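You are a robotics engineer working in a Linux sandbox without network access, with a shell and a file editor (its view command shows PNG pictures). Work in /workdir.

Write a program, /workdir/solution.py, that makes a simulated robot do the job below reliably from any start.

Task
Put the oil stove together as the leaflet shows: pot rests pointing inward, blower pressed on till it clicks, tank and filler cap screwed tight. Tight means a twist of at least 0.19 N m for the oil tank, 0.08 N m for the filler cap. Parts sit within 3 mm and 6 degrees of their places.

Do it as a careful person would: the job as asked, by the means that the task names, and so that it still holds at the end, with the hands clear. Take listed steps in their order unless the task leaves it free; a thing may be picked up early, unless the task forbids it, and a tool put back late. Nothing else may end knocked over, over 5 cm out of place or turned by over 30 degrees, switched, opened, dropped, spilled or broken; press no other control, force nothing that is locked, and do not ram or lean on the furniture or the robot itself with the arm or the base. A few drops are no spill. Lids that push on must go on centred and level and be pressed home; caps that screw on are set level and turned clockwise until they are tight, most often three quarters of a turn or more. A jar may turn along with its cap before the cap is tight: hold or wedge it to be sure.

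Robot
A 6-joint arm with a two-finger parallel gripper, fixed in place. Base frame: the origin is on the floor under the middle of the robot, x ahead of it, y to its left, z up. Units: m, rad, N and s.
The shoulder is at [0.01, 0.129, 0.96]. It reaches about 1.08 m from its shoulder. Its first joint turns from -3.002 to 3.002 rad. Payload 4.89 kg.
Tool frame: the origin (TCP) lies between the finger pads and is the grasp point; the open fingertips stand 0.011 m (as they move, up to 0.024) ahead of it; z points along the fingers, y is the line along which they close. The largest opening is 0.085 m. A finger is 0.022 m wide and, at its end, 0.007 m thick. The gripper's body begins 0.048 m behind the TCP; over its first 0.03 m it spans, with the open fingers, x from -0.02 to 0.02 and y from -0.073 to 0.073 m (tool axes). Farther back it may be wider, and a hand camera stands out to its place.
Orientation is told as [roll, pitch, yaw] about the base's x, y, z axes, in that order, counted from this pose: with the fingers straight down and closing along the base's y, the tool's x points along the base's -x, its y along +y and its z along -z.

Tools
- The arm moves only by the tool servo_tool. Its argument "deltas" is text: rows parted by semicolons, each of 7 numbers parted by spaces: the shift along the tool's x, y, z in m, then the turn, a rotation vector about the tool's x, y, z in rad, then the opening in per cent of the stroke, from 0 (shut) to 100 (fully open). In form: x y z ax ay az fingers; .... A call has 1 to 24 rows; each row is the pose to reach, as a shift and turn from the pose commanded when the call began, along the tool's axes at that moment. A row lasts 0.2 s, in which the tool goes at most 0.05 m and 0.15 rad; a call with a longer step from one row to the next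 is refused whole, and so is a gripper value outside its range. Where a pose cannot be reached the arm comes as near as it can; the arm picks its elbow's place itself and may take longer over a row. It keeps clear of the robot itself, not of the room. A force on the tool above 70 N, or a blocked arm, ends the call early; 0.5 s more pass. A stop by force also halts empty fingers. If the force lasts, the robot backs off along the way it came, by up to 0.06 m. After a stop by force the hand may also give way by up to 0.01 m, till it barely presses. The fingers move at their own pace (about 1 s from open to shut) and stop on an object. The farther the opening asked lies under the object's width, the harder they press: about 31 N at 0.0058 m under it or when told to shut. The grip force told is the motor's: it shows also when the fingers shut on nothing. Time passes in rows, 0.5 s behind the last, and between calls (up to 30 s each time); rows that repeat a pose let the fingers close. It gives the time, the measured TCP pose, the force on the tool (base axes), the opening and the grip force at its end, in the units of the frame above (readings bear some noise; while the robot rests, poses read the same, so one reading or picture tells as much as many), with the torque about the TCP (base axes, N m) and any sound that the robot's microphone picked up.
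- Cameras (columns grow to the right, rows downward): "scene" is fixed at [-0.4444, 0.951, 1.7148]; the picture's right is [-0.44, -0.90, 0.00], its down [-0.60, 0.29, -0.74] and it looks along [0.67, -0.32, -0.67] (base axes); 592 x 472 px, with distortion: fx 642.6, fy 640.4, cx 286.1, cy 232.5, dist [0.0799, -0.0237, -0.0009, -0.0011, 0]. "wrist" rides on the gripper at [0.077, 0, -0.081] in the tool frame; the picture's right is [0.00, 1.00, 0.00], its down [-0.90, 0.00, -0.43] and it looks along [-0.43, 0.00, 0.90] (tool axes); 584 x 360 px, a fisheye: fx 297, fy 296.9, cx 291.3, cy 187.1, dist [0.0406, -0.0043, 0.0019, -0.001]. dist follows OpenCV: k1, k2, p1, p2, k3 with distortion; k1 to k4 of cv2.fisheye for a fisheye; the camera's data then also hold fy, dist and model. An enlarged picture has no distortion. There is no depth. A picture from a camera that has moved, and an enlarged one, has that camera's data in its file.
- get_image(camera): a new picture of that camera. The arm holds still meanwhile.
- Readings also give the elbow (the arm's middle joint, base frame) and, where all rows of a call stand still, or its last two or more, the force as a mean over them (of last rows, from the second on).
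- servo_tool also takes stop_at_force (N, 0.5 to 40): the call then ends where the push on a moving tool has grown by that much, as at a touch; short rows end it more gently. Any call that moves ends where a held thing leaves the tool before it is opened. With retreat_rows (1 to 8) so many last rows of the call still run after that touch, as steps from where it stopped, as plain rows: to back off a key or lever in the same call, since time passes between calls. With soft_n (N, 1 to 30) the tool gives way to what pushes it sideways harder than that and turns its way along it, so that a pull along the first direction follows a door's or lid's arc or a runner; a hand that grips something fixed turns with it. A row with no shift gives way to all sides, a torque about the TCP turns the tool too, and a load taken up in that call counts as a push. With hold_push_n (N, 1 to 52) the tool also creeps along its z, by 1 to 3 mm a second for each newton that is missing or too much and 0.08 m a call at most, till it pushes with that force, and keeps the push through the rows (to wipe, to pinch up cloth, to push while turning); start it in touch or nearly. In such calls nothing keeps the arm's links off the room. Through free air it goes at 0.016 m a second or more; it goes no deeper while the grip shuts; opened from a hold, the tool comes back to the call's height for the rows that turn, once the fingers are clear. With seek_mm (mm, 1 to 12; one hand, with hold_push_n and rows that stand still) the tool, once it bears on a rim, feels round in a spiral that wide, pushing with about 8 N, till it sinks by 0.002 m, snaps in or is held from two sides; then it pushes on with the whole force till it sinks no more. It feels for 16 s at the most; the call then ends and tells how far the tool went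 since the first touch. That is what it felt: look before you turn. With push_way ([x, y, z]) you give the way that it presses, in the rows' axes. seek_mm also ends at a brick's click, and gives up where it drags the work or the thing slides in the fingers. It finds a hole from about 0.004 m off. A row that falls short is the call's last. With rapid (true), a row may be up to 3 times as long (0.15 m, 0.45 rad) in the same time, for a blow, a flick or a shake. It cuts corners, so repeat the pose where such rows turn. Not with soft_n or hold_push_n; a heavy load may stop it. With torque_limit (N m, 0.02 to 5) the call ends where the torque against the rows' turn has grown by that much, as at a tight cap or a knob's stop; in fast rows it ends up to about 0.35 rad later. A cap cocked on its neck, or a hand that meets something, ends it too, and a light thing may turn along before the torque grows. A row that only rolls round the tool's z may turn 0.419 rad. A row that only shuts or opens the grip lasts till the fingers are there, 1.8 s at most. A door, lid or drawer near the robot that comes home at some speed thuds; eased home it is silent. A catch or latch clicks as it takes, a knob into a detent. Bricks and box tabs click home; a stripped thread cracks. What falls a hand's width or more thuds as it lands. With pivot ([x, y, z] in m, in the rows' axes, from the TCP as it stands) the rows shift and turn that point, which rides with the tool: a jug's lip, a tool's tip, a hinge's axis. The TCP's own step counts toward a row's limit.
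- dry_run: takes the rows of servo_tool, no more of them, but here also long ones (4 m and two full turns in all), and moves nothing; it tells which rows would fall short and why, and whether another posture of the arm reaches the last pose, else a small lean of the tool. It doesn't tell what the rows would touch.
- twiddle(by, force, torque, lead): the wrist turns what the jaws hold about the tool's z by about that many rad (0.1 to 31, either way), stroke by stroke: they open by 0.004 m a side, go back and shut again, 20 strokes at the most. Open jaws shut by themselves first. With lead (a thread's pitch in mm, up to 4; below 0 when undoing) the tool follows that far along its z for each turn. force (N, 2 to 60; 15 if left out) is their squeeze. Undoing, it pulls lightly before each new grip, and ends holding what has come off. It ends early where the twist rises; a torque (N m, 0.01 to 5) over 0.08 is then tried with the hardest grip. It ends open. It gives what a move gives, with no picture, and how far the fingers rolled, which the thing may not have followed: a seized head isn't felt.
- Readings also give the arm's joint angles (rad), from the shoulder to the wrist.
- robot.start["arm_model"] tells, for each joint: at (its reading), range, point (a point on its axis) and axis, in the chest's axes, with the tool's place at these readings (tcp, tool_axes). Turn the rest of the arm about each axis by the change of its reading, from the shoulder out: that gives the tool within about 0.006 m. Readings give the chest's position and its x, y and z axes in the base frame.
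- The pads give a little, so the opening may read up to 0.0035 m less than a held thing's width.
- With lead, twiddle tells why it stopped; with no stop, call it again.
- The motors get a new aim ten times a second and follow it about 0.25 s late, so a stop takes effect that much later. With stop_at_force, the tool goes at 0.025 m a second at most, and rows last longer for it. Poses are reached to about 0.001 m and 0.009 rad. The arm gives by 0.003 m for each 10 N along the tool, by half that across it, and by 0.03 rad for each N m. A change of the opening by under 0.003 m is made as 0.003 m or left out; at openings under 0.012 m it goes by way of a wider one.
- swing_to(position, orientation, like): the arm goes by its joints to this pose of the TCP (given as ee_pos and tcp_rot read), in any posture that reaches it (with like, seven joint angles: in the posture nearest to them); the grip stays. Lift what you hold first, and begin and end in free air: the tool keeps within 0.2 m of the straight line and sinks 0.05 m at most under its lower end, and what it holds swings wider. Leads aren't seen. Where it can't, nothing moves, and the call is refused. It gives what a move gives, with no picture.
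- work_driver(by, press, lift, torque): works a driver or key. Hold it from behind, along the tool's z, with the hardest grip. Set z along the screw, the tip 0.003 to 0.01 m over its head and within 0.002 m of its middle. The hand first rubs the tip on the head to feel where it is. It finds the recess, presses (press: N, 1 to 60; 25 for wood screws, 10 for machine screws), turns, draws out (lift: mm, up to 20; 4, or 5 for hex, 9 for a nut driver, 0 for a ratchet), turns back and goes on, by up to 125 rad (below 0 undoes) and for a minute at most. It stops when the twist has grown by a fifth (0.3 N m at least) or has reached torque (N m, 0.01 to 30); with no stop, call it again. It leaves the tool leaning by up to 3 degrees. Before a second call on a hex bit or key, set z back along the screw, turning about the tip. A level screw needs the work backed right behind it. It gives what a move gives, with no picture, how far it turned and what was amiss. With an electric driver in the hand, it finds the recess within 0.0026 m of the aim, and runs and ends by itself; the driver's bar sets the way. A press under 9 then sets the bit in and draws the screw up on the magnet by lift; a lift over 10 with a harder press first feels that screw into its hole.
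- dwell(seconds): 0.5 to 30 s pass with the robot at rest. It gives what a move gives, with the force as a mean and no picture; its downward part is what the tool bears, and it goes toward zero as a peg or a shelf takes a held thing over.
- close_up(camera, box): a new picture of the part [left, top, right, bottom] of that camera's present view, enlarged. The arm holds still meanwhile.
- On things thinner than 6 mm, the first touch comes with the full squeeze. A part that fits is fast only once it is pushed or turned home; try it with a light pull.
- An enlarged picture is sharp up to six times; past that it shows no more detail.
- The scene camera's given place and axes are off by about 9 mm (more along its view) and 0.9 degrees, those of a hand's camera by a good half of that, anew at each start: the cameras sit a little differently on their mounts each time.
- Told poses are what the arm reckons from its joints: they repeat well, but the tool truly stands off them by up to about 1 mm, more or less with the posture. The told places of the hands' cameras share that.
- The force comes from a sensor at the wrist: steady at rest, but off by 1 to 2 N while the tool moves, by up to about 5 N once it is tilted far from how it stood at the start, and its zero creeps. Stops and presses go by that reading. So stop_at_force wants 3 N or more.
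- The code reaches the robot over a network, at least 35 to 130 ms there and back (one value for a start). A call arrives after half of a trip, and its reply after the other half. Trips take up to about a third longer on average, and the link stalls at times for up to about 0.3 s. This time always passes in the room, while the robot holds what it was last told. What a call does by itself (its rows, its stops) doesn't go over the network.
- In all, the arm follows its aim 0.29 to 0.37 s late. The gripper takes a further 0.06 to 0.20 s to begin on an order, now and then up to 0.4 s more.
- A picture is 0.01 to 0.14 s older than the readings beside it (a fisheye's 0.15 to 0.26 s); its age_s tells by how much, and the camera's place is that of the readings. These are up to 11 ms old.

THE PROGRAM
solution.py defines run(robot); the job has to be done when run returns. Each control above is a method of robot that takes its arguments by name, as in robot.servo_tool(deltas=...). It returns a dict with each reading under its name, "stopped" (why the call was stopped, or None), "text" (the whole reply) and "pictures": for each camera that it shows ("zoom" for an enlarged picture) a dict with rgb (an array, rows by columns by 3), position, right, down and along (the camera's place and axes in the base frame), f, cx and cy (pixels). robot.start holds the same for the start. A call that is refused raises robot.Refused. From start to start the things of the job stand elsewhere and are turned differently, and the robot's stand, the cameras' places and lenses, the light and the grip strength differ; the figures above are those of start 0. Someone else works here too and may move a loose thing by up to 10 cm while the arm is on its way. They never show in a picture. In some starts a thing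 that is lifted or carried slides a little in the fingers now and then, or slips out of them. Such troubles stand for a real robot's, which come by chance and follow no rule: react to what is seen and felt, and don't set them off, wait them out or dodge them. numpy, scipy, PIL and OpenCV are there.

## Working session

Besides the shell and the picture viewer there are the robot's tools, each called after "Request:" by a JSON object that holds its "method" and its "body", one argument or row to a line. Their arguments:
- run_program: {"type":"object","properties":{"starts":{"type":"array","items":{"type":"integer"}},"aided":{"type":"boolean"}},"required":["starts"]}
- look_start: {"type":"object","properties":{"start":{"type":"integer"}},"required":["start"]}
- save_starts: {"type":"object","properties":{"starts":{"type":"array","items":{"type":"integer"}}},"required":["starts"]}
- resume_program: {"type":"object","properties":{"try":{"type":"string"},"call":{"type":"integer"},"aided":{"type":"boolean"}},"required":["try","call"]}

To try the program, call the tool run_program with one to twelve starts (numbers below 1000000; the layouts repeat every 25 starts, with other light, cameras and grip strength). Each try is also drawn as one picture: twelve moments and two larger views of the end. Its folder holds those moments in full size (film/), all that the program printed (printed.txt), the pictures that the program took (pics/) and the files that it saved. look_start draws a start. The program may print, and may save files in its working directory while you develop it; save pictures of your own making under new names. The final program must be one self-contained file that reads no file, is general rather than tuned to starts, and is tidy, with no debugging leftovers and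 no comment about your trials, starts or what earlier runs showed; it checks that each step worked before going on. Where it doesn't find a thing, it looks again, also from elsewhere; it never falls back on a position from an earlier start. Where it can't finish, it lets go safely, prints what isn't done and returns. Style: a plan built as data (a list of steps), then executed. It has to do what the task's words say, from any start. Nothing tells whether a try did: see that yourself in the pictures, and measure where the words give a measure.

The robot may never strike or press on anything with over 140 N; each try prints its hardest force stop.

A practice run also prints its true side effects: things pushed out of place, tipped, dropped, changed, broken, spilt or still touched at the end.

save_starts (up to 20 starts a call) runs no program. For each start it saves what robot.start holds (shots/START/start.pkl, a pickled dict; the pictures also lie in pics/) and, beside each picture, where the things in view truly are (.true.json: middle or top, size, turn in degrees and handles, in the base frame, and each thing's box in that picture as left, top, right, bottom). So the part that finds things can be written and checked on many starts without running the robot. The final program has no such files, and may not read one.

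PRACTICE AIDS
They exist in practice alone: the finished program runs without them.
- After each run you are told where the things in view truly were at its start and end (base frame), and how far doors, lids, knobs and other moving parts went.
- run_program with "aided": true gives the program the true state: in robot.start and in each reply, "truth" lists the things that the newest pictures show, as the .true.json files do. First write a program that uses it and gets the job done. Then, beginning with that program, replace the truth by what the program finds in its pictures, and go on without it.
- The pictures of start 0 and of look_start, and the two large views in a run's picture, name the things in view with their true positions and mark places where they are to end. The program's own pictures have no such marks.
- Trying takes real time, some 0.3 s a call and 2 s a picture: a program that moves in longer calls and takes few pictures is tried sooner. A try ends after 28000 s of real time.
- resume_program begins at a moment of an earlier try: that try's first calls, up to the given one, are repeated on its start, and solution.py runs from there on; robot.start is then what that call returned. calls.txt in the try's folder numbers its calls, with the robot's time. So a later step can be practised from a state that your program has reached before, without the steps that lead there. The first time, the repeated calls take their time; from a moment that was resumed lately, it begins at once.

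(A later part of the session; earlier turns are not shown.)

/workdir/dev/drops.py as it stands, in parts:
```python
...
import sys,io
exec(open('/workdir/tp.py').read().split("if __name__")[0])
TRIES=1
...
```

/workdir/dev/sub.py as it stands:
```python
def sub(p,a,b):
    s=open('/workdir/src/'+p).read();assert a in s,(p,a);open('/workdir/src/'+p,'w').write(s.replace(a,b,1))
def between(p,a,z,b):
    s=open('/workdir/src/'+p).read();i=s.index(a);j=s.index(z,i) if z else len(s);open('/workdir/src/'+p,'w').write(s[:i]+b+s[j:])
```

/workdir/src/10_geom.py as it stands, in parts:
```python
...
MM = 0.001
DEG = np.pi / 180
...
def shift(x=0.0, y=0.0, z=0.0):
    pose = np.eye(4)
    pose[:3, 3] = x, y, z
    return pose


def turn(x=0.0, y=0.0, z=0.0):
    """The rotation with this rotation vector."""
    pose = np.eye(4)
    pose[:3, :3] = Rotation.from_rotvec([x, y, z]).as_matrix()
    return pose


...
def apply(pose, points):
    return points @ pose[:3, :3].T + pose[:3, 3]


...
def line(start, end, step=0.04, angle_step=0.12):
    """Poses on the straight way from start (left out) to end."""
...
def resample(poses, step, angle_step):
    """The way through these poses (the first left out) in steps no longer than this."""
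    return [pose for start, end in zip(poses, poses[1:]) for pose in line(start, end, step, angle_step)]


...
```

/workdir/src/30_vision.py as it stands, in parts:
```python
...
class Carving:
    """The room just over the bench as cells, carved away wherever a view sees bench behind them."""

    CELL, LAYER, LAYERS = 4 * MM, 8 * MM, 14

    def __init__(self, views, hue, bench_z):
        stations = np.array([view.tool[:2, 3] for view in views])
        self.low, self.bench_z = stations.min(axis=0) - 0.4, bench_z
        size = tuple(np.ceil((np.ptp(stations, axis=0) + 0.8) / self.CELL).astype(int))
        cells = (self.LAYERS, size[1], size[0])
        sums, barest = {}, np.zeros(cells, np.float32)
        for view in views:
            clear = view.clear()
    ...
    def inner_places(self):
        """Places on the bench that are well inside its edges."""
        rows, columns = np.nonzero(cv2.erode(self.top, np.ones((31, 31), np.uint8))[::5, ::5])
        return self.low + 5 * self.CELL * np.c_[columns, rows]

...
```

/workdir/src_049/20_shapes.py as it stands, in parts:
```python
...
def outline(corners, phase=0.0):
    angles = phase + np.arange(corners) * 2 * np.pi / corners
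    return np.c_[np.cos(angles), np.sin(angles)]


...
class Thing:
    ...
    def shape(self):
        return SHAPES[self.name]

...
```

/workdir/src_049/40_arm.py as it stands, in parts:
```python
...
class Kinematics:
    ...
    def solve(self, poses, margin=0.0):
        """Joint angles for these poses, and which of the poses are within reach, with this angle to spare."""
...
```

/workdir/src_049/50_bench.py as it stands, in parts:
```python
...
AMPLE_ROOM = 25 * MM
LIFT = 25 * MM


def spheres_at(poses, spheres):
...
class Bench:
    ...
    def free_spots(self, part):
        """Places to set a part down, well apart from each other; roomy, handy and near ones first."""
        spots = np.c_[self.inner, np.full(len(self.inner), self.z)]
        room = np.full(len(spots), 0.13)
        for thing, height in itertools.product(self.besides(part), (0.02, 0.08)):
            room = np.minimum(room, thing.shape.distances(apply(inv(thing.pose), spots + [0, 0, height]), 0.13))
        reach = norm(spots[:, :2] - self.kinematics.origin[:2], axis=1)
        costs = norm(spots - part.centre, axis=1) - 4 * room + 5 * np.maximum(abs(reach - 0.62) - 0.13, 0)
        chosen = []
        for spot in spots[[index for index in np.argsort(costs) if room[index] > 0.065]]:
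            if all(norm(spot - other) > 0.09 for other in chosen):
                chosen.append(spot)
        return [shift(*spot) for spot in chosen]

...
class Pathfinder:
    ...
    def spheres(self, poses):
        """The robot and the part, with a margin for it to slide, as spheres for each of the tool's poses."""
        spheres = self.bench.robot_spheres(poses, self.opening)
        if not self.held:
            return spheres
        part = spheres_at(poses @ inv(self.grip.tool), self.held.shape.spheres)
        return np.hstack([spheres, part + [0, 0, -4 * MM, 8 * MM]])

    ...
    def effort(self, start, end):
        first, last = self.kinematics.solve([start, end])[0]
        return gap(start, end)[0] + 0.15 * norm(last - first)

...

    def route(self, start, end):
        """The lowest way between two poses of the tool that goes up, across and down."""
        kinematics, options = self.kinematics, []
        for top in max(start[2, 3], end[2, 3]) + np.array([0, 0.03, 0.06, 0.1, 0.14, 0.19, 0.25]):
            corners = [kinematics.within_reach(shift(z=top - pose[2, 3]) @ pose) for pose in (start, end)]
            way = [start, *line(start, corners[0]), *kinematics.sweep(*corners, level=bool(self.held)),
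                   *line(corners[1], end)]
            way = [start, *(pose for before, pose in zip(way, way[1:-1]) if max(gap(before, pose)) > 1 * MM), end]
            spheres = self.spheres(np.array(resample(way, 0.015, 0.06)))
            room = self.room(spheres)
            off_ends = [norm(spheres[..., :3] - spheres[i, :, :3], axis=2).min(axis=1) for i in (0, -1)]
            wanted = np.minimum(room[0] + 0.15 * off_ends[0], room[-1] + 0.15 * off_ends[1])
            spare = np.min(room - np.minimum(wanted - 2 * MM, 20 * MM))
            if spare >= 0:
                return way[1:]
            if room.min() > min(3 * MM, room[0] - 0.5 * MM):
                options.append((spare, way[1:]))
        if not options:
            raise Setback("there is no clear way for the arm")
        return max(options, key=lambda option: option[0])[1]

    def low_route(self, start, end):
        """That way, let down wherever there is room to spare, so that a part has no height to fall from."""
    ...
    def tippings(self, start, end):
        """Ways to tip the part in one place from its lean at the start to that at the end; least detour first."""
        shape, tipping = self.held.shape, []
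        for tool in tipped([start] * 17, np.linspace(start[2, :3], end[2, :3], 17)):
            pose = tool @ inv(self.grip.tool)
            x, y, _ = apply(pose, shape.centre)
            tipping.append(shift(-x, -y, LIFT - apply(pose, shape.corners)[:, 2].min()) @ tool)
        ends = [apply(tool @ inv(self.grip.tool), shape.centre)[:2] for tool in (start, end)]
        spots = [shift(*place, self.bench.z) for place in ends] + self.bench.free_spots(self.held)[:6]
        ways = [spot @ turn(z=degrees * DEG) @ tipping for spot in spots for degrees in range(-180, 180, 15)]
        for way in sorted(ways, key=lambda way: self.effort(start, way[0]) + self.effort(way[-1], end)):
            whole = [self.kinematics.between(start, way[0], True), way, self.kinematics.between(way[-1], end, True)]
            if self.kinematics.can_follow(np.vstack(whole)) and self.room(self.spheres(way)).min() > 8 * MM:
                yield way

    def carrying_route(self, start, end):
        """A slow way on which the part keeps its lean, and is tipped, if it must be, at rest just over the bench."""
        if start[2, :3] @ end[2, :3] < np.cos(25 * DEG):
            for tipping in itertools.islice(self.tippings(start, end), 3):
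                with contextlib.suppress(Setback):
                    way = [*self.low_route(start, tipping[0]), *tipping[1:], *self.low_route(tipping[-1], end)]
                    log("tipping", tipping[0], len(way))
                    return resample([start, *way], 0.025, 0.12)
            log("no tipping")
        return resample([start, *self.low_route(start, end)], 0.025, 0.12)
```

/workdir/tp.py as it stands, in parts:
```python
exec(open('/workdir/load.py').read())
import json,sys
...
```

```bash
cd /workdir && cat src/10_geom.py dev/sub.py; grep -n "free_spots\|\.inner" src/*.py; sed -n 120,200p src/60_grasps.py
```

```text
"""Puts the oil stove together in the order of its leaflet.

The parts are found and measured by fitting their known shapes to the pictures of the hand's
camera.  Each step of PLAN brings one part upright into the hand, lines it up over its seat by
sight, seats it by feel, and looks at the result.  Poses are 4x4 matrices; units are m, rad, N.
"""
import contextlib
import functools
import itertools
from dataclasses import dataclass

import cv2
import numpy as np
from numpy.linalg import inv, norm
from scipy.ndimage import maximum_filter, uniform_filter
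from scipy.spatial import cKDTree
from scipy.spatial.transform import Rotation

MM = 0.001
DEG = np.pi / 180


class Setback(Exception):
    """Something did not go as planned; the step can be taken up again."""


# ------------------------------------------------------------------------------------ geometry

def shift(x=0.0, y=0.0, z=0.0):
    pose = np.eye(4)
    pose[:3, 3] = x, y, z
    return pose


def turn(x=0.0, y=0.0, z=0.0):
    """The rotation with this rotation vector."""
    pose = np.eye(4)
    pose[:3, :3] = Rotation.from_rotvec([x, y, z]).as_matrix()
    return pose


def about_vertical(point, angle):
    """The motion that turns things about the vertical through a point."""
    return shift(*point) @ turn(z=angle) @ shift(*-point)


def apply(pose, points):
    return points @ pose[:3, :3].T + pose[:3, 3]


def rotation_vector(pose):
    return Rotation.from_matrix(pose[..., :3, :3]).as_rotvec()


def gap(first, second):
    """Distance and angle between two poses."""
    step = inv(first) @ second
    return norm(step[:3, 3]), norm(rotation_vector(step))


def line(start, end, step=0.04, angle_step=0.12):
    """Poses on the straight way from start (left out) to end."""
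    distance, angle = gap(start, end)
    count = max(1, int(np.ceil(max(distance / step, angle / angle_step))))
    whole = inv(start) @ end
    return [start @ shift(*whole[:3, 3] * part) @ turn(*rotation_vector(whole) * part)
            for part in np.arange(1, count + 1) / count]


def resample(poses, step, angle_step):
    """The way through these poses (the first left out) in steps no longer than this."""
    return [pose for start, end in zip(poses, poses[1:]) for pose in line(start, end, step, angle_step)]


def tipped(poses, ups):
    """The poses, each tipped in its place until this direction of its own points straight up."""
    poses = np.array(poses)
    now = np.einsum("nij,nj->ni", poses[:, :3, :3], ups)
    axes = np.cross(now, [0, 0, 1])
    sines = norm(axes, axis=1, keepdims=True) + 1e-12
    poses[:, :3, :3] = Rotation.from_rotvec(axes / sines * np.arctan2(sines, now[:, 2:])).as_matrix() @ poses[:, :3, :3]
    return poses


def lean(pose):
    """Angle between a pose's z axis and the vertical."""
    return np.arccos(np.clip(pose[2, 2], -1, 1))


def heading(pose):
    return np.arctan2(pose[1, 0], pose[0, 0])


FINGERS_DOWN = np.diag([-1.0, 1.0, -1.0, 1.0])

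def sub(p,a,b):
    s=open('/workdir/src/'+p).read();assert a in s,(p,a);open('/workdir/src/'+p,'w').write(s.replace(a,b,1))
def between(p,a,z,b):
    s=open('/workdir/src/'+p).read();i=s.index(a);j=s.index(z,i) if z else len(s);open('/workdir/src/'+p,'w').write(s[:i]+b+s[j:])
src/50_bench.py:21:        self.inner = np.zeros((0, 2))  # places well inside the bench's edges
src/50_bench.py:47:    def free_spots(self, part):
src/50_bench.py:49:        spots = np.c_[self.inner, np.full(len(self.inner), self.z)]
src/50_bench.py:151:        spots = [shift(*place, self.bench.z) for place in ends] + self.bench.free_spots(self.held)[:6]
src/60_grasps.py:151:        spots = self.bench.free_spots(part)
src/60_grasps.py:196:                off_middle = norm(tools[-1, :2, 3] - self.bench.inner.mean(axis=0))
src/85_eyes.py:63:        bench.inner, bench.things = carving.inner_places(), search("base", 1, carving, views, [], 0.2, 4 * MM)
            costs = self.costs(part, grip, goals, lift)
            if np.isfinite(costs.min()):
                moves.append(Move(cost + (1 + final) * costs.min(), grip, source, goals[np.argmin(costs)], final))
        return min(moves, key=lambda move: move.cost, default=None)

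    def stroke(self, part, grip, seat, lift):
        """The longest clockwise turn that a grip can give a part on its seat: first pose, angle, cost."""
        poses = spun(part.name, seat)[::-1]
        costs = self.costs(part, grip, poses, lift)
        runs = [np.argmin(np.r_[np.roll(np.isfinite(costs), -first), False]) for first in range(SPINS)]
        first, count = np.argmax(runs), max(runs)
        if count < 4:
            return seat, 0.0, np.inf
        return poses[first], (count - 1) * 2 * np.pi / SPINS, np.roll(costs, -first)[:count].mean() + 3 / count

    def seating(self, part, takes, seats, step):
        """The best move that brings the part straight to one of its seats, if there is one."""
        lift = step.entry + HOVER
        takes = {grip: take for grip, take in takes.items() if not grip.blind}
        if not step.twist:
            return self.best_move(part, takes, np.vstack([spun(part.name, seat) for seat in seats]), lift, True)
        moves = []
        for grip, (cost, source) in takes.items():
            if -grip.tool[2, 2] > np.cos(35 * DEG):
                goal, angle, turning = self.stroke(part, grip, seats[0], lift)
                if angle:
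                    moves.append(Move(cost + 2 * turning, grip, source, goal, True, angle))
        return min(moves, key=lambda move: move.cost, default=None)

    def resting_places(self, part, upright):
        """Sets of poses in which to set a part down: upright, or lying with its top rather towards the robot."""
        spots = self.bench.free_spots(part)
        if upright:
            for spot in spots[:4]:
                poses = np.vstack([spun(part.name, spot @ turn(z=yaw) @ stance(part.name, UPRIGHT))
                                   for yaw in headings(part.name, UPRIGHT, 12)])
                yield from [poses] if is_round(part.name) else [poses, *poses[::2, None]]
            return
        lying = [resting for resting in RESTING[part.name] if abs(resting[2, 2]) < 0.9]
        for spot, degrees, resting in itertools.product(spots[:3], (180, 125, -125, 80, -80), lying):
            yaw = degrees * DEG - np.arctan2(resting[1, 2], resting[0, 2])
            yield spun(part.name, self.kinematics.facing(spot[:3, 3]) @ turn(z=yaw) @ stance(part.name, resting))

    def next_move(self, part, takes, seats, step, rests=(0, 1, 2)):
        """The first move of the shortest way to a seat, with one of these numbers of rests on the bench."""
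        for count in rests if takes else ():
            if count == 0 and (move := self.seating(part, takes, seats, step)):
                return move
            for goals in self.resting_places(part, count == 1) if count else ():
                move = self.best_move(part, takes, goals, LIFT, False)
                if move and self.next_move(part, self.takes(part, move.goal), seats, step, range(count)):
                    return move
        return None

    def way_down(self, part, grip, source):
        """A move that gets a held part back onto the bench: where it came from if that is near, else anywhere."""
        near = [source[None]] if gap(source, part.pose)[0] < 2 * LIFT else []
        for goals in itertools.chain(near, self.resting_places(part, True), self.resting_places(part, False),
                                     [source[None]]):
            if move := self.best_move(part, {grip: (0.0, source)}, goals, LIFT, False):
                return move
        raise Setback(f"there is no place to set the {part.name} down")

    def dragging(self, part):
        """The way of the shut fingertips as they bear on top of a part and drag it towards free room."""
        skin, others, options = apply(part.pose, part.shape.skin), self.bench.besides(part), []
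        top = skin[np.argmax(skin[:, 2] - 3 * norm((skin - apply(part.pose, part.shape.hub))[:, :2], axis=1))]
        for yaw, spin, outward in itertools.product(np.arange(16) * np.pi / 8, (0, np.pi), (0, 20 * DEG)):
            facing = self.kinematics.facing(top)
            way = (facing @ turn(z=yaw))[:3, 0] * MM
            touch = facing @ turn(y=-outward) @ turn(z=yaw + spin) @ FINGERS_DOWN @ shift(z=-fingertip(0))
            tools = np.array([shift(*way * distance) @ touch for distance in range(-6, 31, 3)])
            if (self.kinematics.solve(tools, 0.03)[1].all()
                    and self.bench.room(self.bench.robot_spheres(tools[::4], 0.0), others).min() > 2 * MM):
                moved = np.array([shift(*way * distance) @ part.pose for distance in (5, 15, 25)])
                room = self.bench.room(spheres_at(moved, part.shape.spheres), others, top=False).mean()
                off_middle = norm(tools[-1, :2, 3] - self.bench.inner.mean(axis=0))
                options.append((room - 0.04 * off_middle - 5 * MM * outward, tools))
        if not options:
            raise Setback(f"the arm cannot get at the {part.name}")
        return max(options, key=lambda option: option[0])[1]
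```

```bash
cd /workdir && cat > /tmp/p11.py <<'E'
from sub import *
sub('50_bench.py','''LIFT = 25 * MM
''','''LIFT = 25 * MM
WELL_INSIDE = 0.13  # so far from the bench's edges, a part that fell would stay on it
''')
sub('50_bench.py','''        self.inner = np.zeros((0, 2))  # places well inside the bench's edges
''','''        self.inner = np.zeros((0, 2))  # places on the bench, from Carving.BORDER inward
''')
sub('50_bench.py','''    def free_spots(self, part):
        """Places to set a part down, well apart from each other; roomy, handy and near ones first."""
''','''    def exposure(self, points):
        """For each point, how far it is from being well inside the bench's edges."""
        hull = cv2.convexHull(np.float32(self.inner))
        inset = [cv2.pointPolygonTest(hull, (x, y), True) for x, y in np.array(points)[:, :2].tolist()]
        return np.maximum(WELL_INSIDE - Carving.BORDER - np.array(inset), 0)

    def free_spots(self, part):
        """Places to set a part down, well apart from each other; roomy, safe, handy and near ones first."""
''')
sub('50_bench.py','''        costs = norm(spots - part.centre, axis=1) - 4 * room + 5 * np.maximum(abs(reach - 0.62) - 0.13, 0)
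''','''        costs = (norm(spots - part.centre, axis=1) - 4 * room + 3 * self.exposure(spots)
                 + 5 * np.maximum(abs(reach - 0.62) - 0.13, 0))
''')
sub('50_bench.py','''    def route(self, start, end):
''','''    def way_in(self, start):
        """The start, and a level way from it that takes a part near the bench's edge well inside, if there is one."""
        moves = np.array([(0, 0, 0), *((*direction * distance * MM, rise * MM) for direction in outline(24)
                                       for distance in range(30, 181, 30) for rise in (0, 12, 24))])
        centre = apply(start @ inv(self.grip.tool), self.held.shape.centre)
        costs = self.bench.exposure(centre + moves) + 0.3 * norm(moves[:, :2], axis=1) + moves[:, 2]
        for x, y, rise in moves[sorted(np.flatnonzero(costs < costs[0]), key=costs.__getitem__)]:
            way = np.array([start, *line(shift(z=rise) @ start, shift(x, y, rise) @ start, 15 * MM)])
            if self.kinematics.solve(way, 0.03)[1][1:].all():
                room = self.room(self.spheres(way))
                if np.all(room >= np.minimum(room[0] + 2 * MM * np.arange(len(way)), 12 * MM)) and room[-1] > 12 * MM:
                    return way[[0, 1, -1]]
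        return [start]

    def route(self, start, end):
''')
sub('50_bench.py','''        ways = [spot @ turn(z=degrees * DEG) @ tipping for spot in spots for degrees in range(-180, 180, 15)]
        for way in sorted(ways, key=lambda way: self.effort(start, way[0]) + self.effort(way[-1], end)):
''','''        exposures = self.bench.exposure([spot[:3, 3] for spot in spots])
        ways = [(spot @ turn(z=degrees * DEG) @ tipping, 6 * exposure)
                for spot, exposure in zip(spots, exposures) for degrees in range(-180, 180, 15)]
        ways.sort(key=lambda rated: rated[1] + self.effort(start, rated[0][0]) + self.effort(rated[0][-1], end))
        for way, _ in ways:
''')
between('50_bench.py','    def carrying_route(','','''    def level_route(self, start, end):
        """A low way on which the part keeps its lean, and is tipped, if it must be, at rest just over the bench."""
        if start[2, :3] @ end[2, :3] < np.cos(25 * DEG):
            for tipping in itertools.islice(self.tippings(start, end), 3):
                with contextlib.suppress(Setback):
                    log("tipping", tipping[0], 0)
                    return [*self.low_route(start, tipping[0]), *tipping[1:], *self.low_route(tipping[-1], end)]
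            log("no tipping")
        return self.low_route(start, end)

    def carrying_route(self, start, end):
        """A slow way for the held part: away from the bench's edge first, where the rest of the way allows it."""
        way = self.way_in(start)
        log("way in", (way[-1] - start)[:3, 3] / MM)
        with contextlib.suppress(Setback):
            return resample([*way, *self.level_route(way[-1], end)], 0.025, 0.12)
        return resample([start, *self.level_route(start, end)], 0.025, 0.12)
''')
sub('30_vision.py','''    CELL, LAYER, LAYERS = 4 * MM, 8 * MM, 14
''','''    CELL, LAYER, LAYERS, BORDER = 4 * MM, 8 * MM, 14, 60 * MM
''')
sub('30_vision.py','''        """Places on the bench that are well inside its edges."""
        rows, columns = np.nonzero(cv2.erode(self.top, np.ones((31, 31), np.uint8))[::5, ::5])
''','''        """Places on the bench, but for a border along its edges."""
        inset = self.CELL * cv2.distanceTransform(self.top, cv2.DIST_L2, 5)
        rows, columns = np.nonzero(inset[::5, ::5] > self.BORDER)
''')
E
PYTHONPATH=dev python /tmp/p11.py; grep -n "def outline" -A6 src/*.py; cat load.py | head -30; cat mk.sh
```

```text
src/20_shapes.py:6:def outline(corners, phase=0.0):
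src/20_shapes.py-7-    angles = phase + np.arange(corners) * 2 * np.pi / corners
src/20_shapes.py-8-    return np.c_[np.cos(angles), np.sin(angles)]
src/20_shapes.py-9-
src/20_shapes.py-10-
src/20_shapes.py-11-def square(half, rounding=0.0):
src/20_shapes.py-12-    corners = outline(4, np.pi / 4) * np.sqrt(2) * (half - rounding)
import glob,pickle,time
for f in sorted(glob.glob('/workdir/src/*.py')): exec(compile(open(f).read(),f,'exec'))
np.set_printoptions(precision=4,suppress=True,linewidth=200)
from mont import mont
NAMES={'stove base':'base','air riser':'riser','brass burner head':'head','flame sleeve':'sleeve','pot rest':'pot rest','battery blower':'blower','oil tank':'tank','filler cap':'cap','pot rest block':'block','leaflet':'leaflet'}
def true_things(tr):
    out=[]
    for t in tr:
        n=NAMES[t['name']];yaw=t['yaw']*DEG+np.pi*(n=='pot rest')
        if n=='leaflet': out.append(Thing(n,shift(*t['centre'][:2],0.74)@turn(z=yaw+np.pi/2)@shift(-.0945)));continue
        out.append(Thing(n,shift(*t['centre'][:2],0.74)@turn(z=yaw)@shift(-SHAPES[n].centre[0])@stance(n,LYING if t['tilt']>45 else UPRIGHT)))
    return out
def draw(view,things,others=None):
    im=view.rgb[...,::-1].copy()
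    for t in things:
        tr=Tracing(t,view,[o for o in (others or things) if o is not t],400)
        if len(tr.points)<3: continue
        tr.update(np.eye(4));off,st=tr.match(2.)
        for p,o,s in zip(tr.pixels,off,st): cv2.circle(im,tuple(np.round(p*16).astype(int)),14,(0,255,0) if abs(o)<1.5 and s>.2 else (0,0,255),-1,cv2.LINE_AA,4)
    return im
#!/bin/bash
# usage: mk.sh [extra files]
cd /workdir; cat src/*.py "$@" > solution.py; python -c "import ast;ast.parse(open('solution.py').read())"
```

```bash
cd /workdir && (python te.py $(seq 0 12) > /tmp/te_c.txt 2>&1 & python te.py $(seq 13 24) > /tmp/te_d.txt 2>&1; wait); cat /tmp/te_c.txt /tmp/te_d.txt | cut -c1-260; for f in "a b" "c d"; do set -- $f; cat /tmp/te_$1.txt /tmp/te_$2.txt | awk '{r+=$4;a+=$6;b+=$8;h+=$10} END{print r,a,b,h}'; done
```

```text
0 True rows 424 n70 7 n100 24 high 258 ri[23:3/5 e14>14 h25] po[57:2/4 e31>31 h24] ca[53:2/15 e33>33 h120]
1 True rows 557 n70 7 n100 11 high 293 ri[21:2/3 e42>42 h25] po[50:2/3 e44>44 h24] ta[81:1/2 e56>56 h24] ca[54:2/3 e45>45 h25]
2 True rows 502 n70 15 n100 22 high 244 ri[37:4/6 e10>10 h25] po[55:3/4 e25>25 h24] bl[63:8/11 e120>35 h209] ca[41:0/1 e94>94 h24]
3 True rows 378 n70 3 n100 7 high 254 po[21:1/3 e52>52 h24] bl[59:2/3 e45>45 h25] ta[66:0/1 e92>92 h24]
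4 True rows 444 n70 6 n100 11 high 255 sl[37:0/1 e78>78 h25] po[41:3/5 e22>22 h24] ta[103:3/5 e23>23 h25]
5 True rows 389 n70 6 n100 9 high 276 po[31:5/7 e323>68 h179] po[36:1/2 e59>59 h25]
6 True rows 441 n70 7 n100 13 high 299 ri[22:3/4 e28>28 h25] po[52:2/4 e32>32 h24] ta[61:0/1 e99>99 h25] ca[54:2/4 e34>34 h25]
7 True rows 467 n70 3 n100 15 high 283 ri[42:0/1 e84>84 h25] he[31:0/1 e82>82 h25] po[61:1/3 e65>65 h25] bl[48:1/4 e66>66 h25] ta[39:0/3 e197>98 h43] ca[56:1/3 e64>64 h25]
8 True rows 411 n70 21 n100 35 high 217 he[23:2/4 e38>38 h25] po[51:9/15 e29>29 h78] ta[73:6/9 e186>49 h205] ca[55:4/7 e316>49 h220]
9 True rows 407 n70 7 n100 14 high 260 he[21:3/5 e30>30 h25] po[36:2/4 e33>33 h24] po[19:2/4 e34>34 h25] ta[102:0/1 e80>80 h25]
10 True rows 508 n70 8 n100 14 high 364 po[53:3/4 e16>16 h25] po[56:0/2 e77>77 h24] po[65:1/2 e51>51 h25] ta[113:4/6 e14>14 h76]
11 True rows 475 n70 2 n100 9 high 243 po[46:0/1 e91>91 h25] po[39:1/3 e62>62 h24] po[50:0/2 e73>73 h25] bl[65:0/1 e83>83 h24] ta[77:1/2 e59>59 h24]
12 True rows 472 n70 7 n100 14 high 315 he[17:0/2 e74>74 h24] po[83:4/6 e33>33 h25] bl[42:2/4 e54>54 h25] ca[56:1/2 e65>65 h25]
13 True rows 437 n70 16 n100 26 high 310 he[20:0/2 e73>73 h25] po[29:1/2 e52>52 h25] ca[52:15/22 e26>26 h189]
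14 True rows 447 n70 18 n100 29 high 236 he[22:0/1 e82>82 h25] po[44:0/1 e88>88 h25] po[37:0/1 e88>88 h24] bl[75:18/26 e10>10 h200]
15 True rows 439 n70 7 n100 39 high 286 po[26:2/4 e37>37 h24] bl[69:2/31 e42>42 h44] ca[63:3/4 e25>25 h25]
16 True rows 432 n70 30 n100 45 high 267 ri[32:3/4 e25>25 h25] he[20:2/4 e41>41 h25] po[33:8/10 e8>8 h81] ta[86:1/2 e67>67 h25] ca[57:16/25 e31>31 h124]
17 True rows 438 n70 41 n100 85 high 274 po[40:5/6 e182>69 h177] po[32:0/4 e144>84 h113] po[69:0/2 e81>81 h49] bl[60:2/3 e44>44 h36] ta[61:9/14 e67>25 h212] ca[61:25/56 e14>14 h218]
18 True rows 421 n70 12 n100 22 high 227 po[49:2/4 e42>42 h36] bl[60:9/14 e127>32 h177] ta[77:1/4 e61>61 h25]
19 True rows 389 n70 12 n100 23 high 244 he[18:0/2 e81>81 h25] po[50:1/3 e55>55 h24] bl[63:11/18 e7>7 h193]
20 True rows 398 n70 7 n100 17 high 214 ri[38:0/2 e73>73 h25] po[21:0/1 e98>98 h25] bl[54:6/10 e184>22 h103] ta[56:1/3 e49>49 h24] ca[63:0/1 e87>87 h25]
21 True rows 403 n70 8 n100 16 high 241 ri[24:1/2 e63>63 h25] po[40:1/2 e67>67 h24] po[62:1/2 e50>50 h25] bl[38:4/6 e18>18 h25] ta[47:0/1 e86>86 h25] ca[58:1/3 e58>58 h25]
22 True rows 448 n70 1 n100 4 high 261 he[25:0/1 e94>94 h24] po[65:1/3 e59>59 h24]
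23 True rows 486 n70 7 n100 12 high 237 po[29:1/2 e61>61 h24] po[65:2/4 e36>36 h25] ta[52:2/3 e47>47 h24] ca[64:2/3 e46>46 h25]
24 True rows 368 n70 12 n100 27 high 192 po[22:2/3 e38>38 h24] bl[64:10/24 e64>30 h179]
10547 1208 1908 6167
10981 270 543 6550
```

```bash
cd /workdir && (python tp.py $(seq 0 12) > /tmp/tp_a.txt 2>&1 & python tp.py $(seq 13 24) > /tmp/tp_b.txt 2>&1; wait); cat /tmp/tp_a.txt /tmp/tp_b.txt | awk '{o="";for(i=1;i<=NF;i++) if($i~/OUT|NOTIP/) o=o" "$i; print $1,$2,$(NF-3),$(NF-2),$(NF-1),$NF,o}' | tr '\n' ';'
```

```text
0 True 1623 464 0 42s ;1 True 1853 540 0 59s ;2 True 1623 493 0 37s ;3 True 1408 389 0 25s ;4 True 1438 444 0 24s ;5 True 1443 440 0 24s ;6 True 1423 447 0 33s ;7 True 1580 459 0 34s ;8 True 1494 417 0 25s ;9 True 1443 417 0 29s ;10 True 1534 513 0 30s ;11 True 1567 487 0 30s ;12 True 1518 458 0 41s ;13 True 1592 449 0 43s ;14 True 1525 441 0 35s ;15 True 1607 450 0 30s ;16 True 1467 439 0 32s ;17 True 1400 444 0 24s ;18 True 1314 431 0 30s ;19 True 1382 395 0 29s ;20 True 1431 416 0 23s ;21 True 1470 409 0 32s ;22 True 1551 461 0 26s ;23 True 1575 478 0 30s ;24 True 1323 354 0 29s ;
```

```bash
cd /workdir && (timeout 550 python dev/drops.py 0 60 > /tmp/d_a.txt 2>&1 & timeout 550 python dev/drops.py 60 120 > /tmp/d_b.txt 2>&1; wait); cat /tmp/d_a.txt /tmp/d_b.txt | awk '{c[$1]++} END{for(k in c) print k,c[k]}'; grep -h -v "^True" /tmp/d_a.txt /tmp/d_b.txt | cut -c1-200 | head -20
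```

```text
True 116
False 4
False 4 L18 cap r1 reach 0.89 near base 18mm takes 0  the arm cannot get at the cap 9s
False 44 L16 head r1 reach 0.60 near base 7mm takes 0  the arm cannot get at the head 12s
False 101 L7 cap r0 reach 0.74 near base 5mm takes 1 ca40>40, OUT:travelgrasp there is no clear way for the arm 25s
False 107 L2 pot rest r1 reach 0.59 near cap 12mm takes 0  the pot rest cannot be taken in a way that suits its seat 8s
```

```bash
cd /workdir && grep -c "way_in" src/50_bench.py && cmp solution.py final_049.py && echo "solution.py is still final_049" && rm -rf /tmp/old && mkdir -p /tmp/old/dev && sed 's#/workdir/src/#/workdir/src_049/#' load.py > /tmp/old/load.py && sed 's#/workdir/load.py#/tmp/old/load.py#' tp.py > /tmp/old/tp.py && sed 's#/workdir/tp.py#/tmp/old/tp.py#' dev/drops.py > /tmp/old/dev/drops.py && for s in 4 44 101 107; do PYTHONPATH=/workdir python /tmp/old/dev/drops.py $s $((s+1)) | cut -c1-170; done
```

```text
2
solution.py is still final_049Traceback (most recent call last):
  File "/tmp/old/dev/drops.py", line 3, in <module>
    exec(open('/tmp/old/tp.py').read().split("if __name__")[0])
    ~~~~^^^^^^^^^^^^^^^^^^^^^^^^^^^^^^^^^^^^^^^^^^^^^^^^^^^^^^^
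  File "<string>", line 1, in <module>
  File "<string>", line 2, in <module>
  File "/workdir/src_049/10_geom.py", line 12, in <module>
    import cv2
ModuleNotFoundError: No module named 'cv2'
Traceback (most recent call last):
  File "/tmp/old/dev/drops.py", line 3, in <module>
    exec(open('/tmp/old/tp.py').read().split("if __name__")[0])
    ~~~~^^^^^^^^^^^^^^^^^^^^^^^^^^^^^^^^^^^^^^^^^^^^^^^^^^^^^^^
  File "<string>", line 1, in <module>
  File "<string>", line 2, in <module>
  File "/workdir/src_049/10_geom.py", line 12, in <module>
    import cv2
ModuleNotFoundError: No module named 'cv2'
Traceback (most recent call last):
  File "/tmp/old/dev/drops.py", line 3, in <module>
    exec(open('/tmp/old/tp.py').read().split("if __name__")[0])
    ~~~~^^^^^^^^^^^^^^^^^^^^^^^^^^^^^^^^^^^^^^^^^^^^^^^^^^^^^^^
  File "<string>", line 1, in <module>
  File "<string>", line 2, in <module>
  File "/workdir/src_049/10_geom.py", line 12, in <module>
    import cv2
ModuleNotFoundError: No module named 'cv2'
Traceback (most recent call last):
  File "/tmp/old/dev/drops.py", line 3, in <module>
    exec(open('/tmp/old/tp.py').read().split("if __name__")[0])
    ~~~~^^^^^^^^^^^^^^^^^^^^^^^^^^^^^^^^^^^^^^^^^^^^^^^^^^^^^^^
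  File "<string>", line 1, in <module>
  File "<string>", line 2, in <module>
  File "/workdir/src_049/10_geom.py", line 12, in <module>
    import cv2
ModuleNotFoundError: No module named 'cv2'
```

```bash
cd /workdir && for s in 4 44 101 107; do PYTHONPATH=/workdir:$PYTHONPATH python /tmp/old/dev/drops.py $s $((s+1)) 2>&1 | tail -1 | cut -c1-170; done
```

```text
False 4 L18 cap r1 reach 0.89 near base 18mm takes 0  the arm cannot get at the cap 8s
False 44 L16 head r1 reach 0.60 near base 7mm takes 0  the arm cannot get at the head 11s
False 101 L7 cap r0 reach 0.74 near base 5mm takes 1 ca40>40, OUT:travelgrasp there is no clear way for the arm 19s
False 107 L2 pot rest r1 reach 0.59 near cap 12mm takes 0  the pot rest cannot be taken in a way that suits its seat 8s
```

```bash
cd /workdir && python dev/final.py && wc -l solution.py && rm -rf src_050 && cp -r src src_050 && cp solution.py final_050.py && diff final_049.py solution.py
```

```text
check 521     """Redness, blueness and brightness of each pixel, on a log scale."""
never used {'__init__', 'run'}
undefined set()
2034 lines
2033 solution.py
555c555
<     CELL, LAYER, LAYERS = 4 * MM, 8 * MM, 14
---
>     CELL, LAYER, LAYERS, BORDER = 4 * MM, 8 * MM, 14, 60 * MM
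587,588c587,589
<         """Places on the bench that are well inside its edges."""
<         rows, columns = np.nonzero(cv2.erode(self.top, np.ones((31, 31), np.uint8))[::5, ::5])
---
>         """Places on the bench, but for a border along its edges."""
>         inset = self.CELL * cv2.distanceTransform(self.top, cv2.DIST_L2, 5)
>         rows, columns = np.nonzero(inset[::5, ::5] > self.BORDER)
892a894
> WELL_INSIDE = 0.13  # so far from the bench's edges, a part that fell would stay on it
905c907
<         self.inner = np.zeros((0, 2))  # places well inside the bench's edges
---
>         self.inner = np.zeros((0, 2))  # places on the bench, from Carving.BORDER inward
930a933,938
>     def exposure(self, points):
>         """For each point, how far it is from being well inside the bench's edges."""
>         hull = cv2.convexHull(np.float32(self.inner))
>         inset = [cv2.pointPolygonTest(hull, (x, y), True) for x, y in np.array(points)[:, :2].tolist()]
>         return np.maximum(WELL_INSIDE - Carving.BORDER - np.array(inset), 0)
> 
932c940
<         """Places to set a part down, well apart from each other; roomy, handy and near ones first."""
---
>         """Places to set a part down, well apart from each other; roomy, safe, handy and near ones first."""
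938c946,947
<         costs = norm(spots - part.centre, axis=1) - 4 * room + 5 * np.maximum(abs(reach - 0.62) - 0.13, 0)
---
>         costs = (norm(spots - part.centre, axis=1) - 4 * room + 3 * self.exposure(spots)
>                  + 5 * np.maximum(abs(reach - 0.62) - 0.13, 0))
992a1002,1015
>     def way_in(self, start):
>         """The start, and a level way from it that takes a part near the bench's edge well inside, if there is one."""
>         moves = np.array([(0, 0, 0), *((*direction * distance * MM, rise * MM) for direction in outline(24)
>                                        for distance in range(30, 181, 30) for rise in (0, 12, 24))])
>         centre = apply(start @ inv(self.grip.tool), self.held.shape.centre)
>         costs = self.bench.exposure(centre + moves) + 0.3 * norm(moves[:, :2], axis=1) + moves[:, 2]
>         for x, y, rise in moves[sorted(np.flatnonzero(costs < costs[0]), key=costs.__getitem__)]:
>             way = np.array([start, *line(shift(z=rise) @ start, shift(x, y, rise) @ start, 15 * MM)])
>             if self.kinematics.solve(way, 0.03)[1][1:].all():
>                 room = self.room(self.spheres(way))
>                 if np.all(room >= np.minimum(room[0] + 2 * MM * np.arange(len(way)), 12 * MM)) and room[-1] > 12 * MM:
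>                     return way[[0, 1, -1]]
>         return [start]
> 
1036,1037c1059,1063
<         ways = [spot @ turn(z=degrees * DEG) @ tipping for spot in spots for degrees in range(-180, 180, 15)]
<         for way in sorted(ways, key=lambda way: self.effort(start, way[0]) + self.effort(way[-1], end)):
---
>         exposures = self.bench.exposure([spot[:3, 3] for spot in spots])
>         ways = [(spot @ turn(z=degrees * DEG) @ tipping, 6 * exposure)
>                 for spot, exposure in zip(spots, exposures) for degrees in range(-180, 180, 15)]
>         ways.sort(key=lambda rated: rated[1] + self.effort(start, rated[0][0]) + self.effort(rated[0][-1], end))
>         for way, _ in ways:
1042,1043c1068,1069
<     def carrying_route(self, start, end):
<         """A slow way on which the part keeps its lean, and is tipped, if it must be, at rest just over the bench."""
---
>     def level_route(self, start, end):
>         """A low way on which the part keeps its lean, and is tipped, if it must be, at rest just over the bench."""
1047,1049c1073,1081
<                     way = [*self.low_route(start, tipping[0]), *tipping[1:], *self.low_route(tipping[-1], end)]
<                     return resample([start, *way], 0.025, 0.12)
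<         return resample([start, *self.low_route(start, end)], 0.025, 0.12)
---
>                     return [*self.low_route(start, tipping[0]), *tipping[1:], *self.low_route(tipping[-1], end)]
>         return self.low_route(start, end)
> 
>     def carrying_route(self, start, end):
>         """A slow way for the held part: away from the bench's edge first, where the rest of the way allows it."""
>         way = self.way_in(start)
>         with contextlib.suppress(Setback):
>             return resample([*way, *self.level_route(way[-1], end)], 0.025, 0.12)
>         return resample([start, *self.level_route(start, end)], 0.025, 0.12)
```

Request:
{"method": "run_program", "body": {
  "starts": [168,148,149,150,151,152,153,154]
}}

```text
start 168: the program ran to its end; ended at 1537 s after 761 calls; force stops 0; side effects: none; picture: runs/050_start168/film.png
truly, at the start (base frame, m): stove base middle [0.657, 0.487, 0.791], turned 46.0 degrees; air riser middle [0.347, 0.862, 0.775], turned 77.0 degrees; brass burner head middle [0.377, 0.65, 0.753], turned 128.0 degrees; flame sleeve middle [0.563, 0.752, 0.794], turned -10.0 degrees; pot rest middle [0.783, 0.391, 0.795], turned -147.0 degrees; pot rest middle [0.673, 0.239, 0.795], turned 90.0 degrees; pot rest middle [0.904, 0.209, 0.795], turned -128.0 degrees; pot rest middle [0.808, 0.239, 0.795], turned -110.0 degrees; battery blower middle [0.237, 0.794, 0.767], turned 33.0 degrees; oil tank middle [0.408, 0.534, 0.768], turned -67.0 degrees; filler cap middle [0.708, 0.303, 0.747], turned 131.0 degrees
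truly, at the end (base frame, m): stove base middle [0.657, 0.487, 0.791], turned 46.0 degrees; air riser middle [0.658, 0.488, 0.807], turned 39.0 degrees; brass burner head middle [0.658, 0.488, 0.842], turned 102.0 degrees; flame sleeve middle [0.658, 0.488, 0.826], turned -41.0 degrees; pot rest middle [0.615, 0.443, 0.852], turned -134.0 degrees; pot rest middle [0.702, 0.444, 0.852], turned -44.0 degrees; pot rest middle [0.613, 0.531, 0.852], turned 136.0 degrees; pot rest middle [0.7, 0.532, 0.852], turned 46.0 degrees; battery blower middle [0.543, 0.369, 0.813], turned -164.0 degrees; oil tank middle [0.772, 0.606, 0.882], turned -87.0 degrees; filler cap middle [0.772, 0.606, 0.926], turned 32.0 degrees
pot rest 4 into a socket, fin inward: the pot rest is not to be seen
pot rest 4 into a socket, fin inward: the pot rest is not to be seen
pot rest 4 into a socket, fin inward: the pot rest is not to be seen
The stove is put together.

start 148: the program ran to its end; ended at 832 s after 406 calls; force stops 0; side effects: none; picture: runs/050_start148/film.png
truly, at the start (base frame, m): stove base middle [0.611, 0.433, 0.791], turned -39.0 degrees; air riser middle [0.359, 0.77, 0.775], turned 154.0 degrees; brass burner head middle [0.504, 0.72, 0.753], turned -11.0 degrees; flame sleeve middle [0.208, 0.732, 0.794], turned -69.0 degrees; pot rest middle [0.663, 0.121, 0.795], turned -103.0 degrees; pot rest middle [0.565, 0.179, 0.795], turned -28.0 degrees; pot rest middle [0.817, 0.054, 0.795], turned 106.0 degrees; pot rest middle [0.923, 0.353, 0.795], turned 98.0 degrees; battery blower middle [0.414, 0.621, 0.767], turned -152.0 degrees; oil tank middle [0.294, 0.463, 0.768], turned 143.0 degrees; filler cap middle [0.744, 0.027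, 0.747], turned -104.0 degrees
truly, at the end (base frame, m): stove base middle [0.611, 0.433, 0.791], turned -39.0 degrees; air riser middle [0.612, 0.433, 0.807], turned 121.0 degrees; brass burner head middle [0.611, 0.433, 0.842], turned -35.0 degrees; flame sleeve middle [0.611, 0.433, 0.826], turned -101.0 degrees; pot rest middle [0.66, 0.394, 0.852], turned -39.0 degrees; pot rest middle [0.563, 0.471, 0.852], turned 141.0 degrees; pot rest middle [0.572, 0.384, 0.852], turned -129.0 degrees; pot rest middle [0.65, 0.481, 0.852], turned 51.0 degrees; battery blower middle [0.482, 0.536, 0.813], turned -144.0 degrees; oil tank middle [0.74, 0.33, 0.882], turned -7.0 degrees; filler cap middle [0.74, 0.33, 0.926], turned -109.0 degrees
The stove is put together.

start 149: the program ran to its end; ended at 814 s after 414 calls; force stops 0; side effects: none; picture: runs/050_start149/film.png
truly, at the start (base frame, m): stove base middle [0.603, 0.398, 0.791], turned 51.0 degrees; air riser middle [0.587, 0.628, 0.775], turned -51.0 degrees; brass burner head middle [0.389, 0.469, 0.753], turned -98.0 degrees; flame sleeve middle [0.399, 0.813, 0.794], turned -119.0 degrees; pot rest middle [0.634, 0.128, 0.795], turned -58.0 degrees; pot rest middle [0.721, 0.28, 0.795], turned -142.0 degrees; pot rest middle [0.832, 0.049, 0.795], turned 9.0 degrees; pot rest middle [0.69, 0.176, 0.795], turned -146.0 degrees; battery blower middle [0.235, 0.571, 0.767], turned 91.0 degrees; oil tank middle [0.308, 0.638, 0.768], turned 134.0 degrees; filler cap middle [0.819, 0.305, 0.747], turned -143.0 degrees
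truly, at the end (base frame, m): stove base middle [0.603, 0.398, 0.791], turned 51.0 degrees; air riser middle [0.603, 0.398, 0.807], turned -75.0 degrees; brass burner head middle [0.603, 0.398, 0.842], turned -118.0 degrees; flame sleeve middle [0.602, 0.398, 0.826], turned -146.0 degrees; pot rest middle [0.651, 0.358, 0.852], turned -40.0 degrees; pot rest middle [0.563, 0.35, 0.852], turned -130.0 degrees; pot rest middle [0.642, 0.446, 0.852], turned 51.0 degrees; pot rest middle [0.555, 0.437, 0.852], turned 140.0 degrees; battery blower middle [0.498, 0.27, 0.813], turned -145.0 degrees; oil tank middle [0.707, 0.525, 0.882], turned -36.0 degrees; filler cap middle [0.707, 0.525, 0.926], turned -153.0 degrees
pot rest 4 into a socket, fin inward: the pot rest is not as it was
The stove is put together.

start 150: the program ran to its end; ended at 868 s after 427 calls; force stops 0; side effects: none; picture: runs/050_start150/film.png
truly, at the start (base frame, m): stove base middle [0.526, 0.53, 0.791], turned -45.0 degrees; air riser middle [0.301, 0.508, 0.775], turned -93.0 degrees; brass burner head middle [0.297, 0.662, 0.753], turned -58.0 degrees; flame sleeve middle [0.474, 0.929, 0.794], turned -157.0 degrees; pot rest middle [0.781, 0.203, 0.795], turned -69.0 degrees; pot rest middle [0.65, 0.653, 0.795], turned -173.0 degrees; pot rest middle [0.585, 0.249, 0.795], turned -86.0 degrees; pot rest middle [0.742, 0.415, 0.795], turned -113.0 degrees; battery blower middle [0.397, 0.806, 0.767], turned -130.0 degrees; oil tank middle [0.253, 0.882, 0.768], turned 147.0 degrees; filler cap middle [0.503, 0.331, 0.747], turned 176.0 degrees
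truly, at the end (base frame, m): stove base middle [0.526, 0.53, 0.791], turned -45.0 degrees; air riser middle [0.526, 0.53, 0.807], turned -98.0 degrees; brass burner head middle [0.526, 0.531, 0.842], turned -69.0 degrees; flame sleeve middle [0.525, 0.53, 0.826], turned -177.0 degrees; pot rest middle [0.57, 0.487, 0.852], turned -45.0 degrees; pot rest middle [0.482, 0.486, 0.852], turned -135.0 degrees; pot rest middle [0.482, 0.574, 0.852], turned 135.0 degrees; pot rest middle [0.57, 0.574, 0.852], turned 45.0 degrees; battery blower middle [0.408, 0.646, 0.813], turned 44.0 degrees; oil tank middle [0.643, 0.414, 0.882], turned 4.0 degrees; filler cap middle [0.643, 0.414, 0.926], turned 162.0 degrees
The stove is put together.

start 151: the program ran to its end; ended at 1016 s after 494 calls; force stops 0; side effects: none; picture: runs/050_start151/film.png
truly, at the start (base frame, m): stove base middle [0.609, 0.552, 0.791], turned -48.0 degrees; air riser middle [0.415, 0.491, 0.775], turned -145.0 degrees; brass burner head middle [0.509, 0.788, 0.753], turned -41.0 degrees; flame sleeve middle [0.43, 0.974, 0.794], turned 11.0 degrees; pot rest middle [0.943, 0.544, 0.795], turned 122.0 degrees; pot rest middle [0.871, 0.435, 0.795], turned 133.0 degrees; pot rest middle [0.864, 0.327, 0.795], turned -29.0 degrees; pot rest middle [0.637, 0.275, 0.795], turned 15.0 degrees; battery blower middle [0.348, 0.779, 0.767], turned 87.0 degrees; oil tank middle [0.254, 0.672, 0.768], turned -98.0 degrees; filler cap middle [0.587, 0.324, 0.747], turned 113.0 degrees
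truly, at the end (base frame, m): stove base middle [0.609, 0.551, 0.791], turned -48.0 degrees; air riser middle [0.609, 0.551, 0.807], turned -141.0 degrees; brass burner head middle [0.61, 0.551, 0.842], turned -45.0 degrees; flame sleeve middle [0.609, 0.552, 0.826], turned -37.0 degrees; pot rest middle [0.651, 0.506, 0.852], turned -47.0 degrees; pot rest middle [0.563, 0.509, 0.852], turned -138.0 degrees; pot rest middle [0.655, 0.594, 0.852], turned 42.0 degrees; pot rest middle [0.567, 0.597, 0.852], turned 132.0 degrees; battery blower middle [0.498, 0.673, 0.813], turned 150.0 degrees; oil tank middle [0.72, 0.429, 0.882], turned -3.0 degrees; filler cap middle [0.72, 0.429, 0.926], turned 88.0 degrees
burner head into the riser: the head is not as it was
The stove is put together.

start 152: the program ran to its end; ended at 1266 s after 683 calls; force stops 0; side effects: none; picture: runs/050_start152/film.png
truly, at the start (base frame, m): stove base middle [0.513, 0.554, 0.791], turned 53.0 degrees; air riser middle [0.177, 0.609, 0.775], turned -15.0 degrees; brass burner head middle [0.385, 0.688, 0.753], turned 32.0 degrees; flame sleeve middle [0.433, 0.807, 0.794], turned 171.0 degrees; pot rest middle [0.77, 0.527, 0.795], turned -74.0 degrees; pot rest middle [0.547, 0.258, 0.795], turned -82.0 degrees; pot rest middle [0.634, 0.378, 0.795], turned 39.0 degrees; pot rest middle [0.883, 0.43, 0.795], turned -49.0 degrees; battery blower middle [0.255, 0.692, 0.767], turned -62.0 degrees; oil tank middle [0.27, 0.916, 0.768], turned 74.0 degrees; filler cap middle [0.56, 0.343, 0.747], turned -20.0 degrees; pot rest block middle [0.747, 0.309, 0.758], turned 45.0 degrees
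truly, at the end (base frame, m): stove base middle [0.513, 0.554, 0.791], turned 53.0 degrees; air riser middle [0.513, 0.555, 0.807], turned 56.0 degrees; brass burner head middle [0.514, 0.555, 0.842], turned 7.0 degrees; flame sleeve middle [0.513, 0.554, 0.826], turned 155.0 degrees; pot rest middle [0.475, 0.505, 0.852], turned -128.0 degrees; pot rest middle [0.464, 0.592, 0.852], turned 143.0 degrees; pot rest middle [0.563, 0.517, 0.852], turned -37.0 degrees; pot rest middle [0.551, 0.604, 0.852], turned 53.0 degrees; battery blower middle [0.413, 0.423, 0.813], turned 28.0 degrees; oil tank middle [0.613, 0.685, 0.882], turned -169.0 degrees; filler cap middle [0.613, 0.685, 0.926], turned -88.0 degrees
air riser onto the peg: the riser slipped out of the fingers
air riser onto the peg: the riser is not in the fingers as it should be
blower pressed onto the spigot: the blower is not as it was
oil tank screwed onto the valve: the tank slipped out of the fingers
The stove is put together.

start 153: the program ran to its end; ended at 1042 s after 583 calls; force stops 0; side effects: none; picture: runs/050_start153/film.png
truly, at the start (base frame, m): stove base middle [0.599, 0.469, 0.791], turned -44.0 degrees; air riser middle [0.398, 0.591, 0.775], turned 0.0 degrees; brass burner head middle [0.324, 0.717, 0.753], turned 23.0 degrees; flame sleeve middle [0.42, 0.855, 0.794], turned 147.0 degrees; pot rest middle [0.738, 0.256, 0.795], turned 133.0 degrees; pot rest middle [0.852, 0.134, 0.795], turned 158.0 degrees; pot rest middle [0.637, 0.206, 0.795], turned -52.0 degrees; pot rest middle [0.956, 0.276, 0.795], turned -138.0 degrees; battery blower middle [0.332, 0.499, 0.767], turned 124.0 degrees; oil tank middle [0.225, 0.677, 0.768],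 turned -141.0 degrees; filler cap middle [0.864, 0.4, 0.747], turned -146.0 degrees
truly, at the end (base frame, m): stove base middle [0.598, 0.469, 0.791], turned -45.0 degrees; air riser middle [0.599, 0.469, 0.807], turned -22.0 degrees; brass burner head middle [0.599, 0.469, 0.842], turned -2.0 degrees; flame sleeve middle [0.598, 0.468, 0.826], turned 76.0 degrees; pot rest middle [0.554, 0.513, 0.852], turned 136.0 degrees; pot rest middle [0.642, 0.513, 0.852], turned 46.0 degrees; pot rest middle [0.643, 0.425, 0.852], turned -44.0 degrees; pot rest middle [0.555, 0.425, 0.852], turned -135.0 degrees; battery blower middle [0.481, 0.585, 0.813], turned -150.0 degrees; oil tank middle [0.716, 0.353, 0.882], turned -132.0 degrees; filler cap middle [0.716, 0.353, 0.926], turned -176.0 degrees
oil tank screwed onto the valve: the arm was held up on its way (None)
The stove is put together.

start 154: the program ran to its end; ended at 831 s after 389 calls; force stops 0; side effects: none; picture: runs/050_start154/film.png
truly, at the start (base frame, m): stove base middle [0.581, 0.467, 0.791], turned -44.0 degrees; air riser middle [0.378, 0.891, 0.775], turned -38.0 degrees; brass burner head middle [0.34, 0.652, 0.753], turned -131.0 degrees; flame sleeve middle [0.169, 0.707, 0.794], turned 67.0 degrees; pot rest middle [0.771, 0.339, 0.795], turned 53.0 degrees; pot rest middle [0.712, 0.61, 0.795], turned -53.0 degrees; pot rest middle [0.935, 0.39, 0.795], turned -112.0 degrees; pot rest middle [0.555, 0.248, 0.795], turned 56.0 degrees; battery blower middle [0.408, 0.758, 0.767], turned 128.0 degrees; oil tank middle [0.297, 0.508, 0.768], turned -58.0 degrees; filler cap middle [0.854, 0.191, 0.747], turned 35.0 degrees; pot rest block middle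 [0.783, 0.274, 0.758], turned 45.0 degrees
truly, at the end (base frame, m): stove base middle [0.58, 0.467, 0.791], turned -44.0 degrees; air riser middle [0.581, 0.467, 0.807], turned -78.0 degrees; brass burner head middle [0.581, 0.467, 0.842], turned -152.0 degrees; flame sleeve middle [0.581, 0.467, 0.826], turned 22.0 degrees; pot rest middle [0.625, 0.424, 0.852], turned -44.0 degrees; pot rest middle [0.624, 0.512, 0.852], turned 46.0 degrees; pot rest middle [0.537, 0.423, 0.852], turned -134.0 degrees; pot rest middle [0.536, 0.51, 0.852], turned 136.0 degrees; battery blower middle [0.462, 0.582, 0.813], turned -134.0 degrees; oil tank middle [0.699, 0.352, 0.882], turned -14.0 degrees; filler cap middle [0.699, 0.352, 0.926], turned 24.0 degrees
The stove is put together.
```

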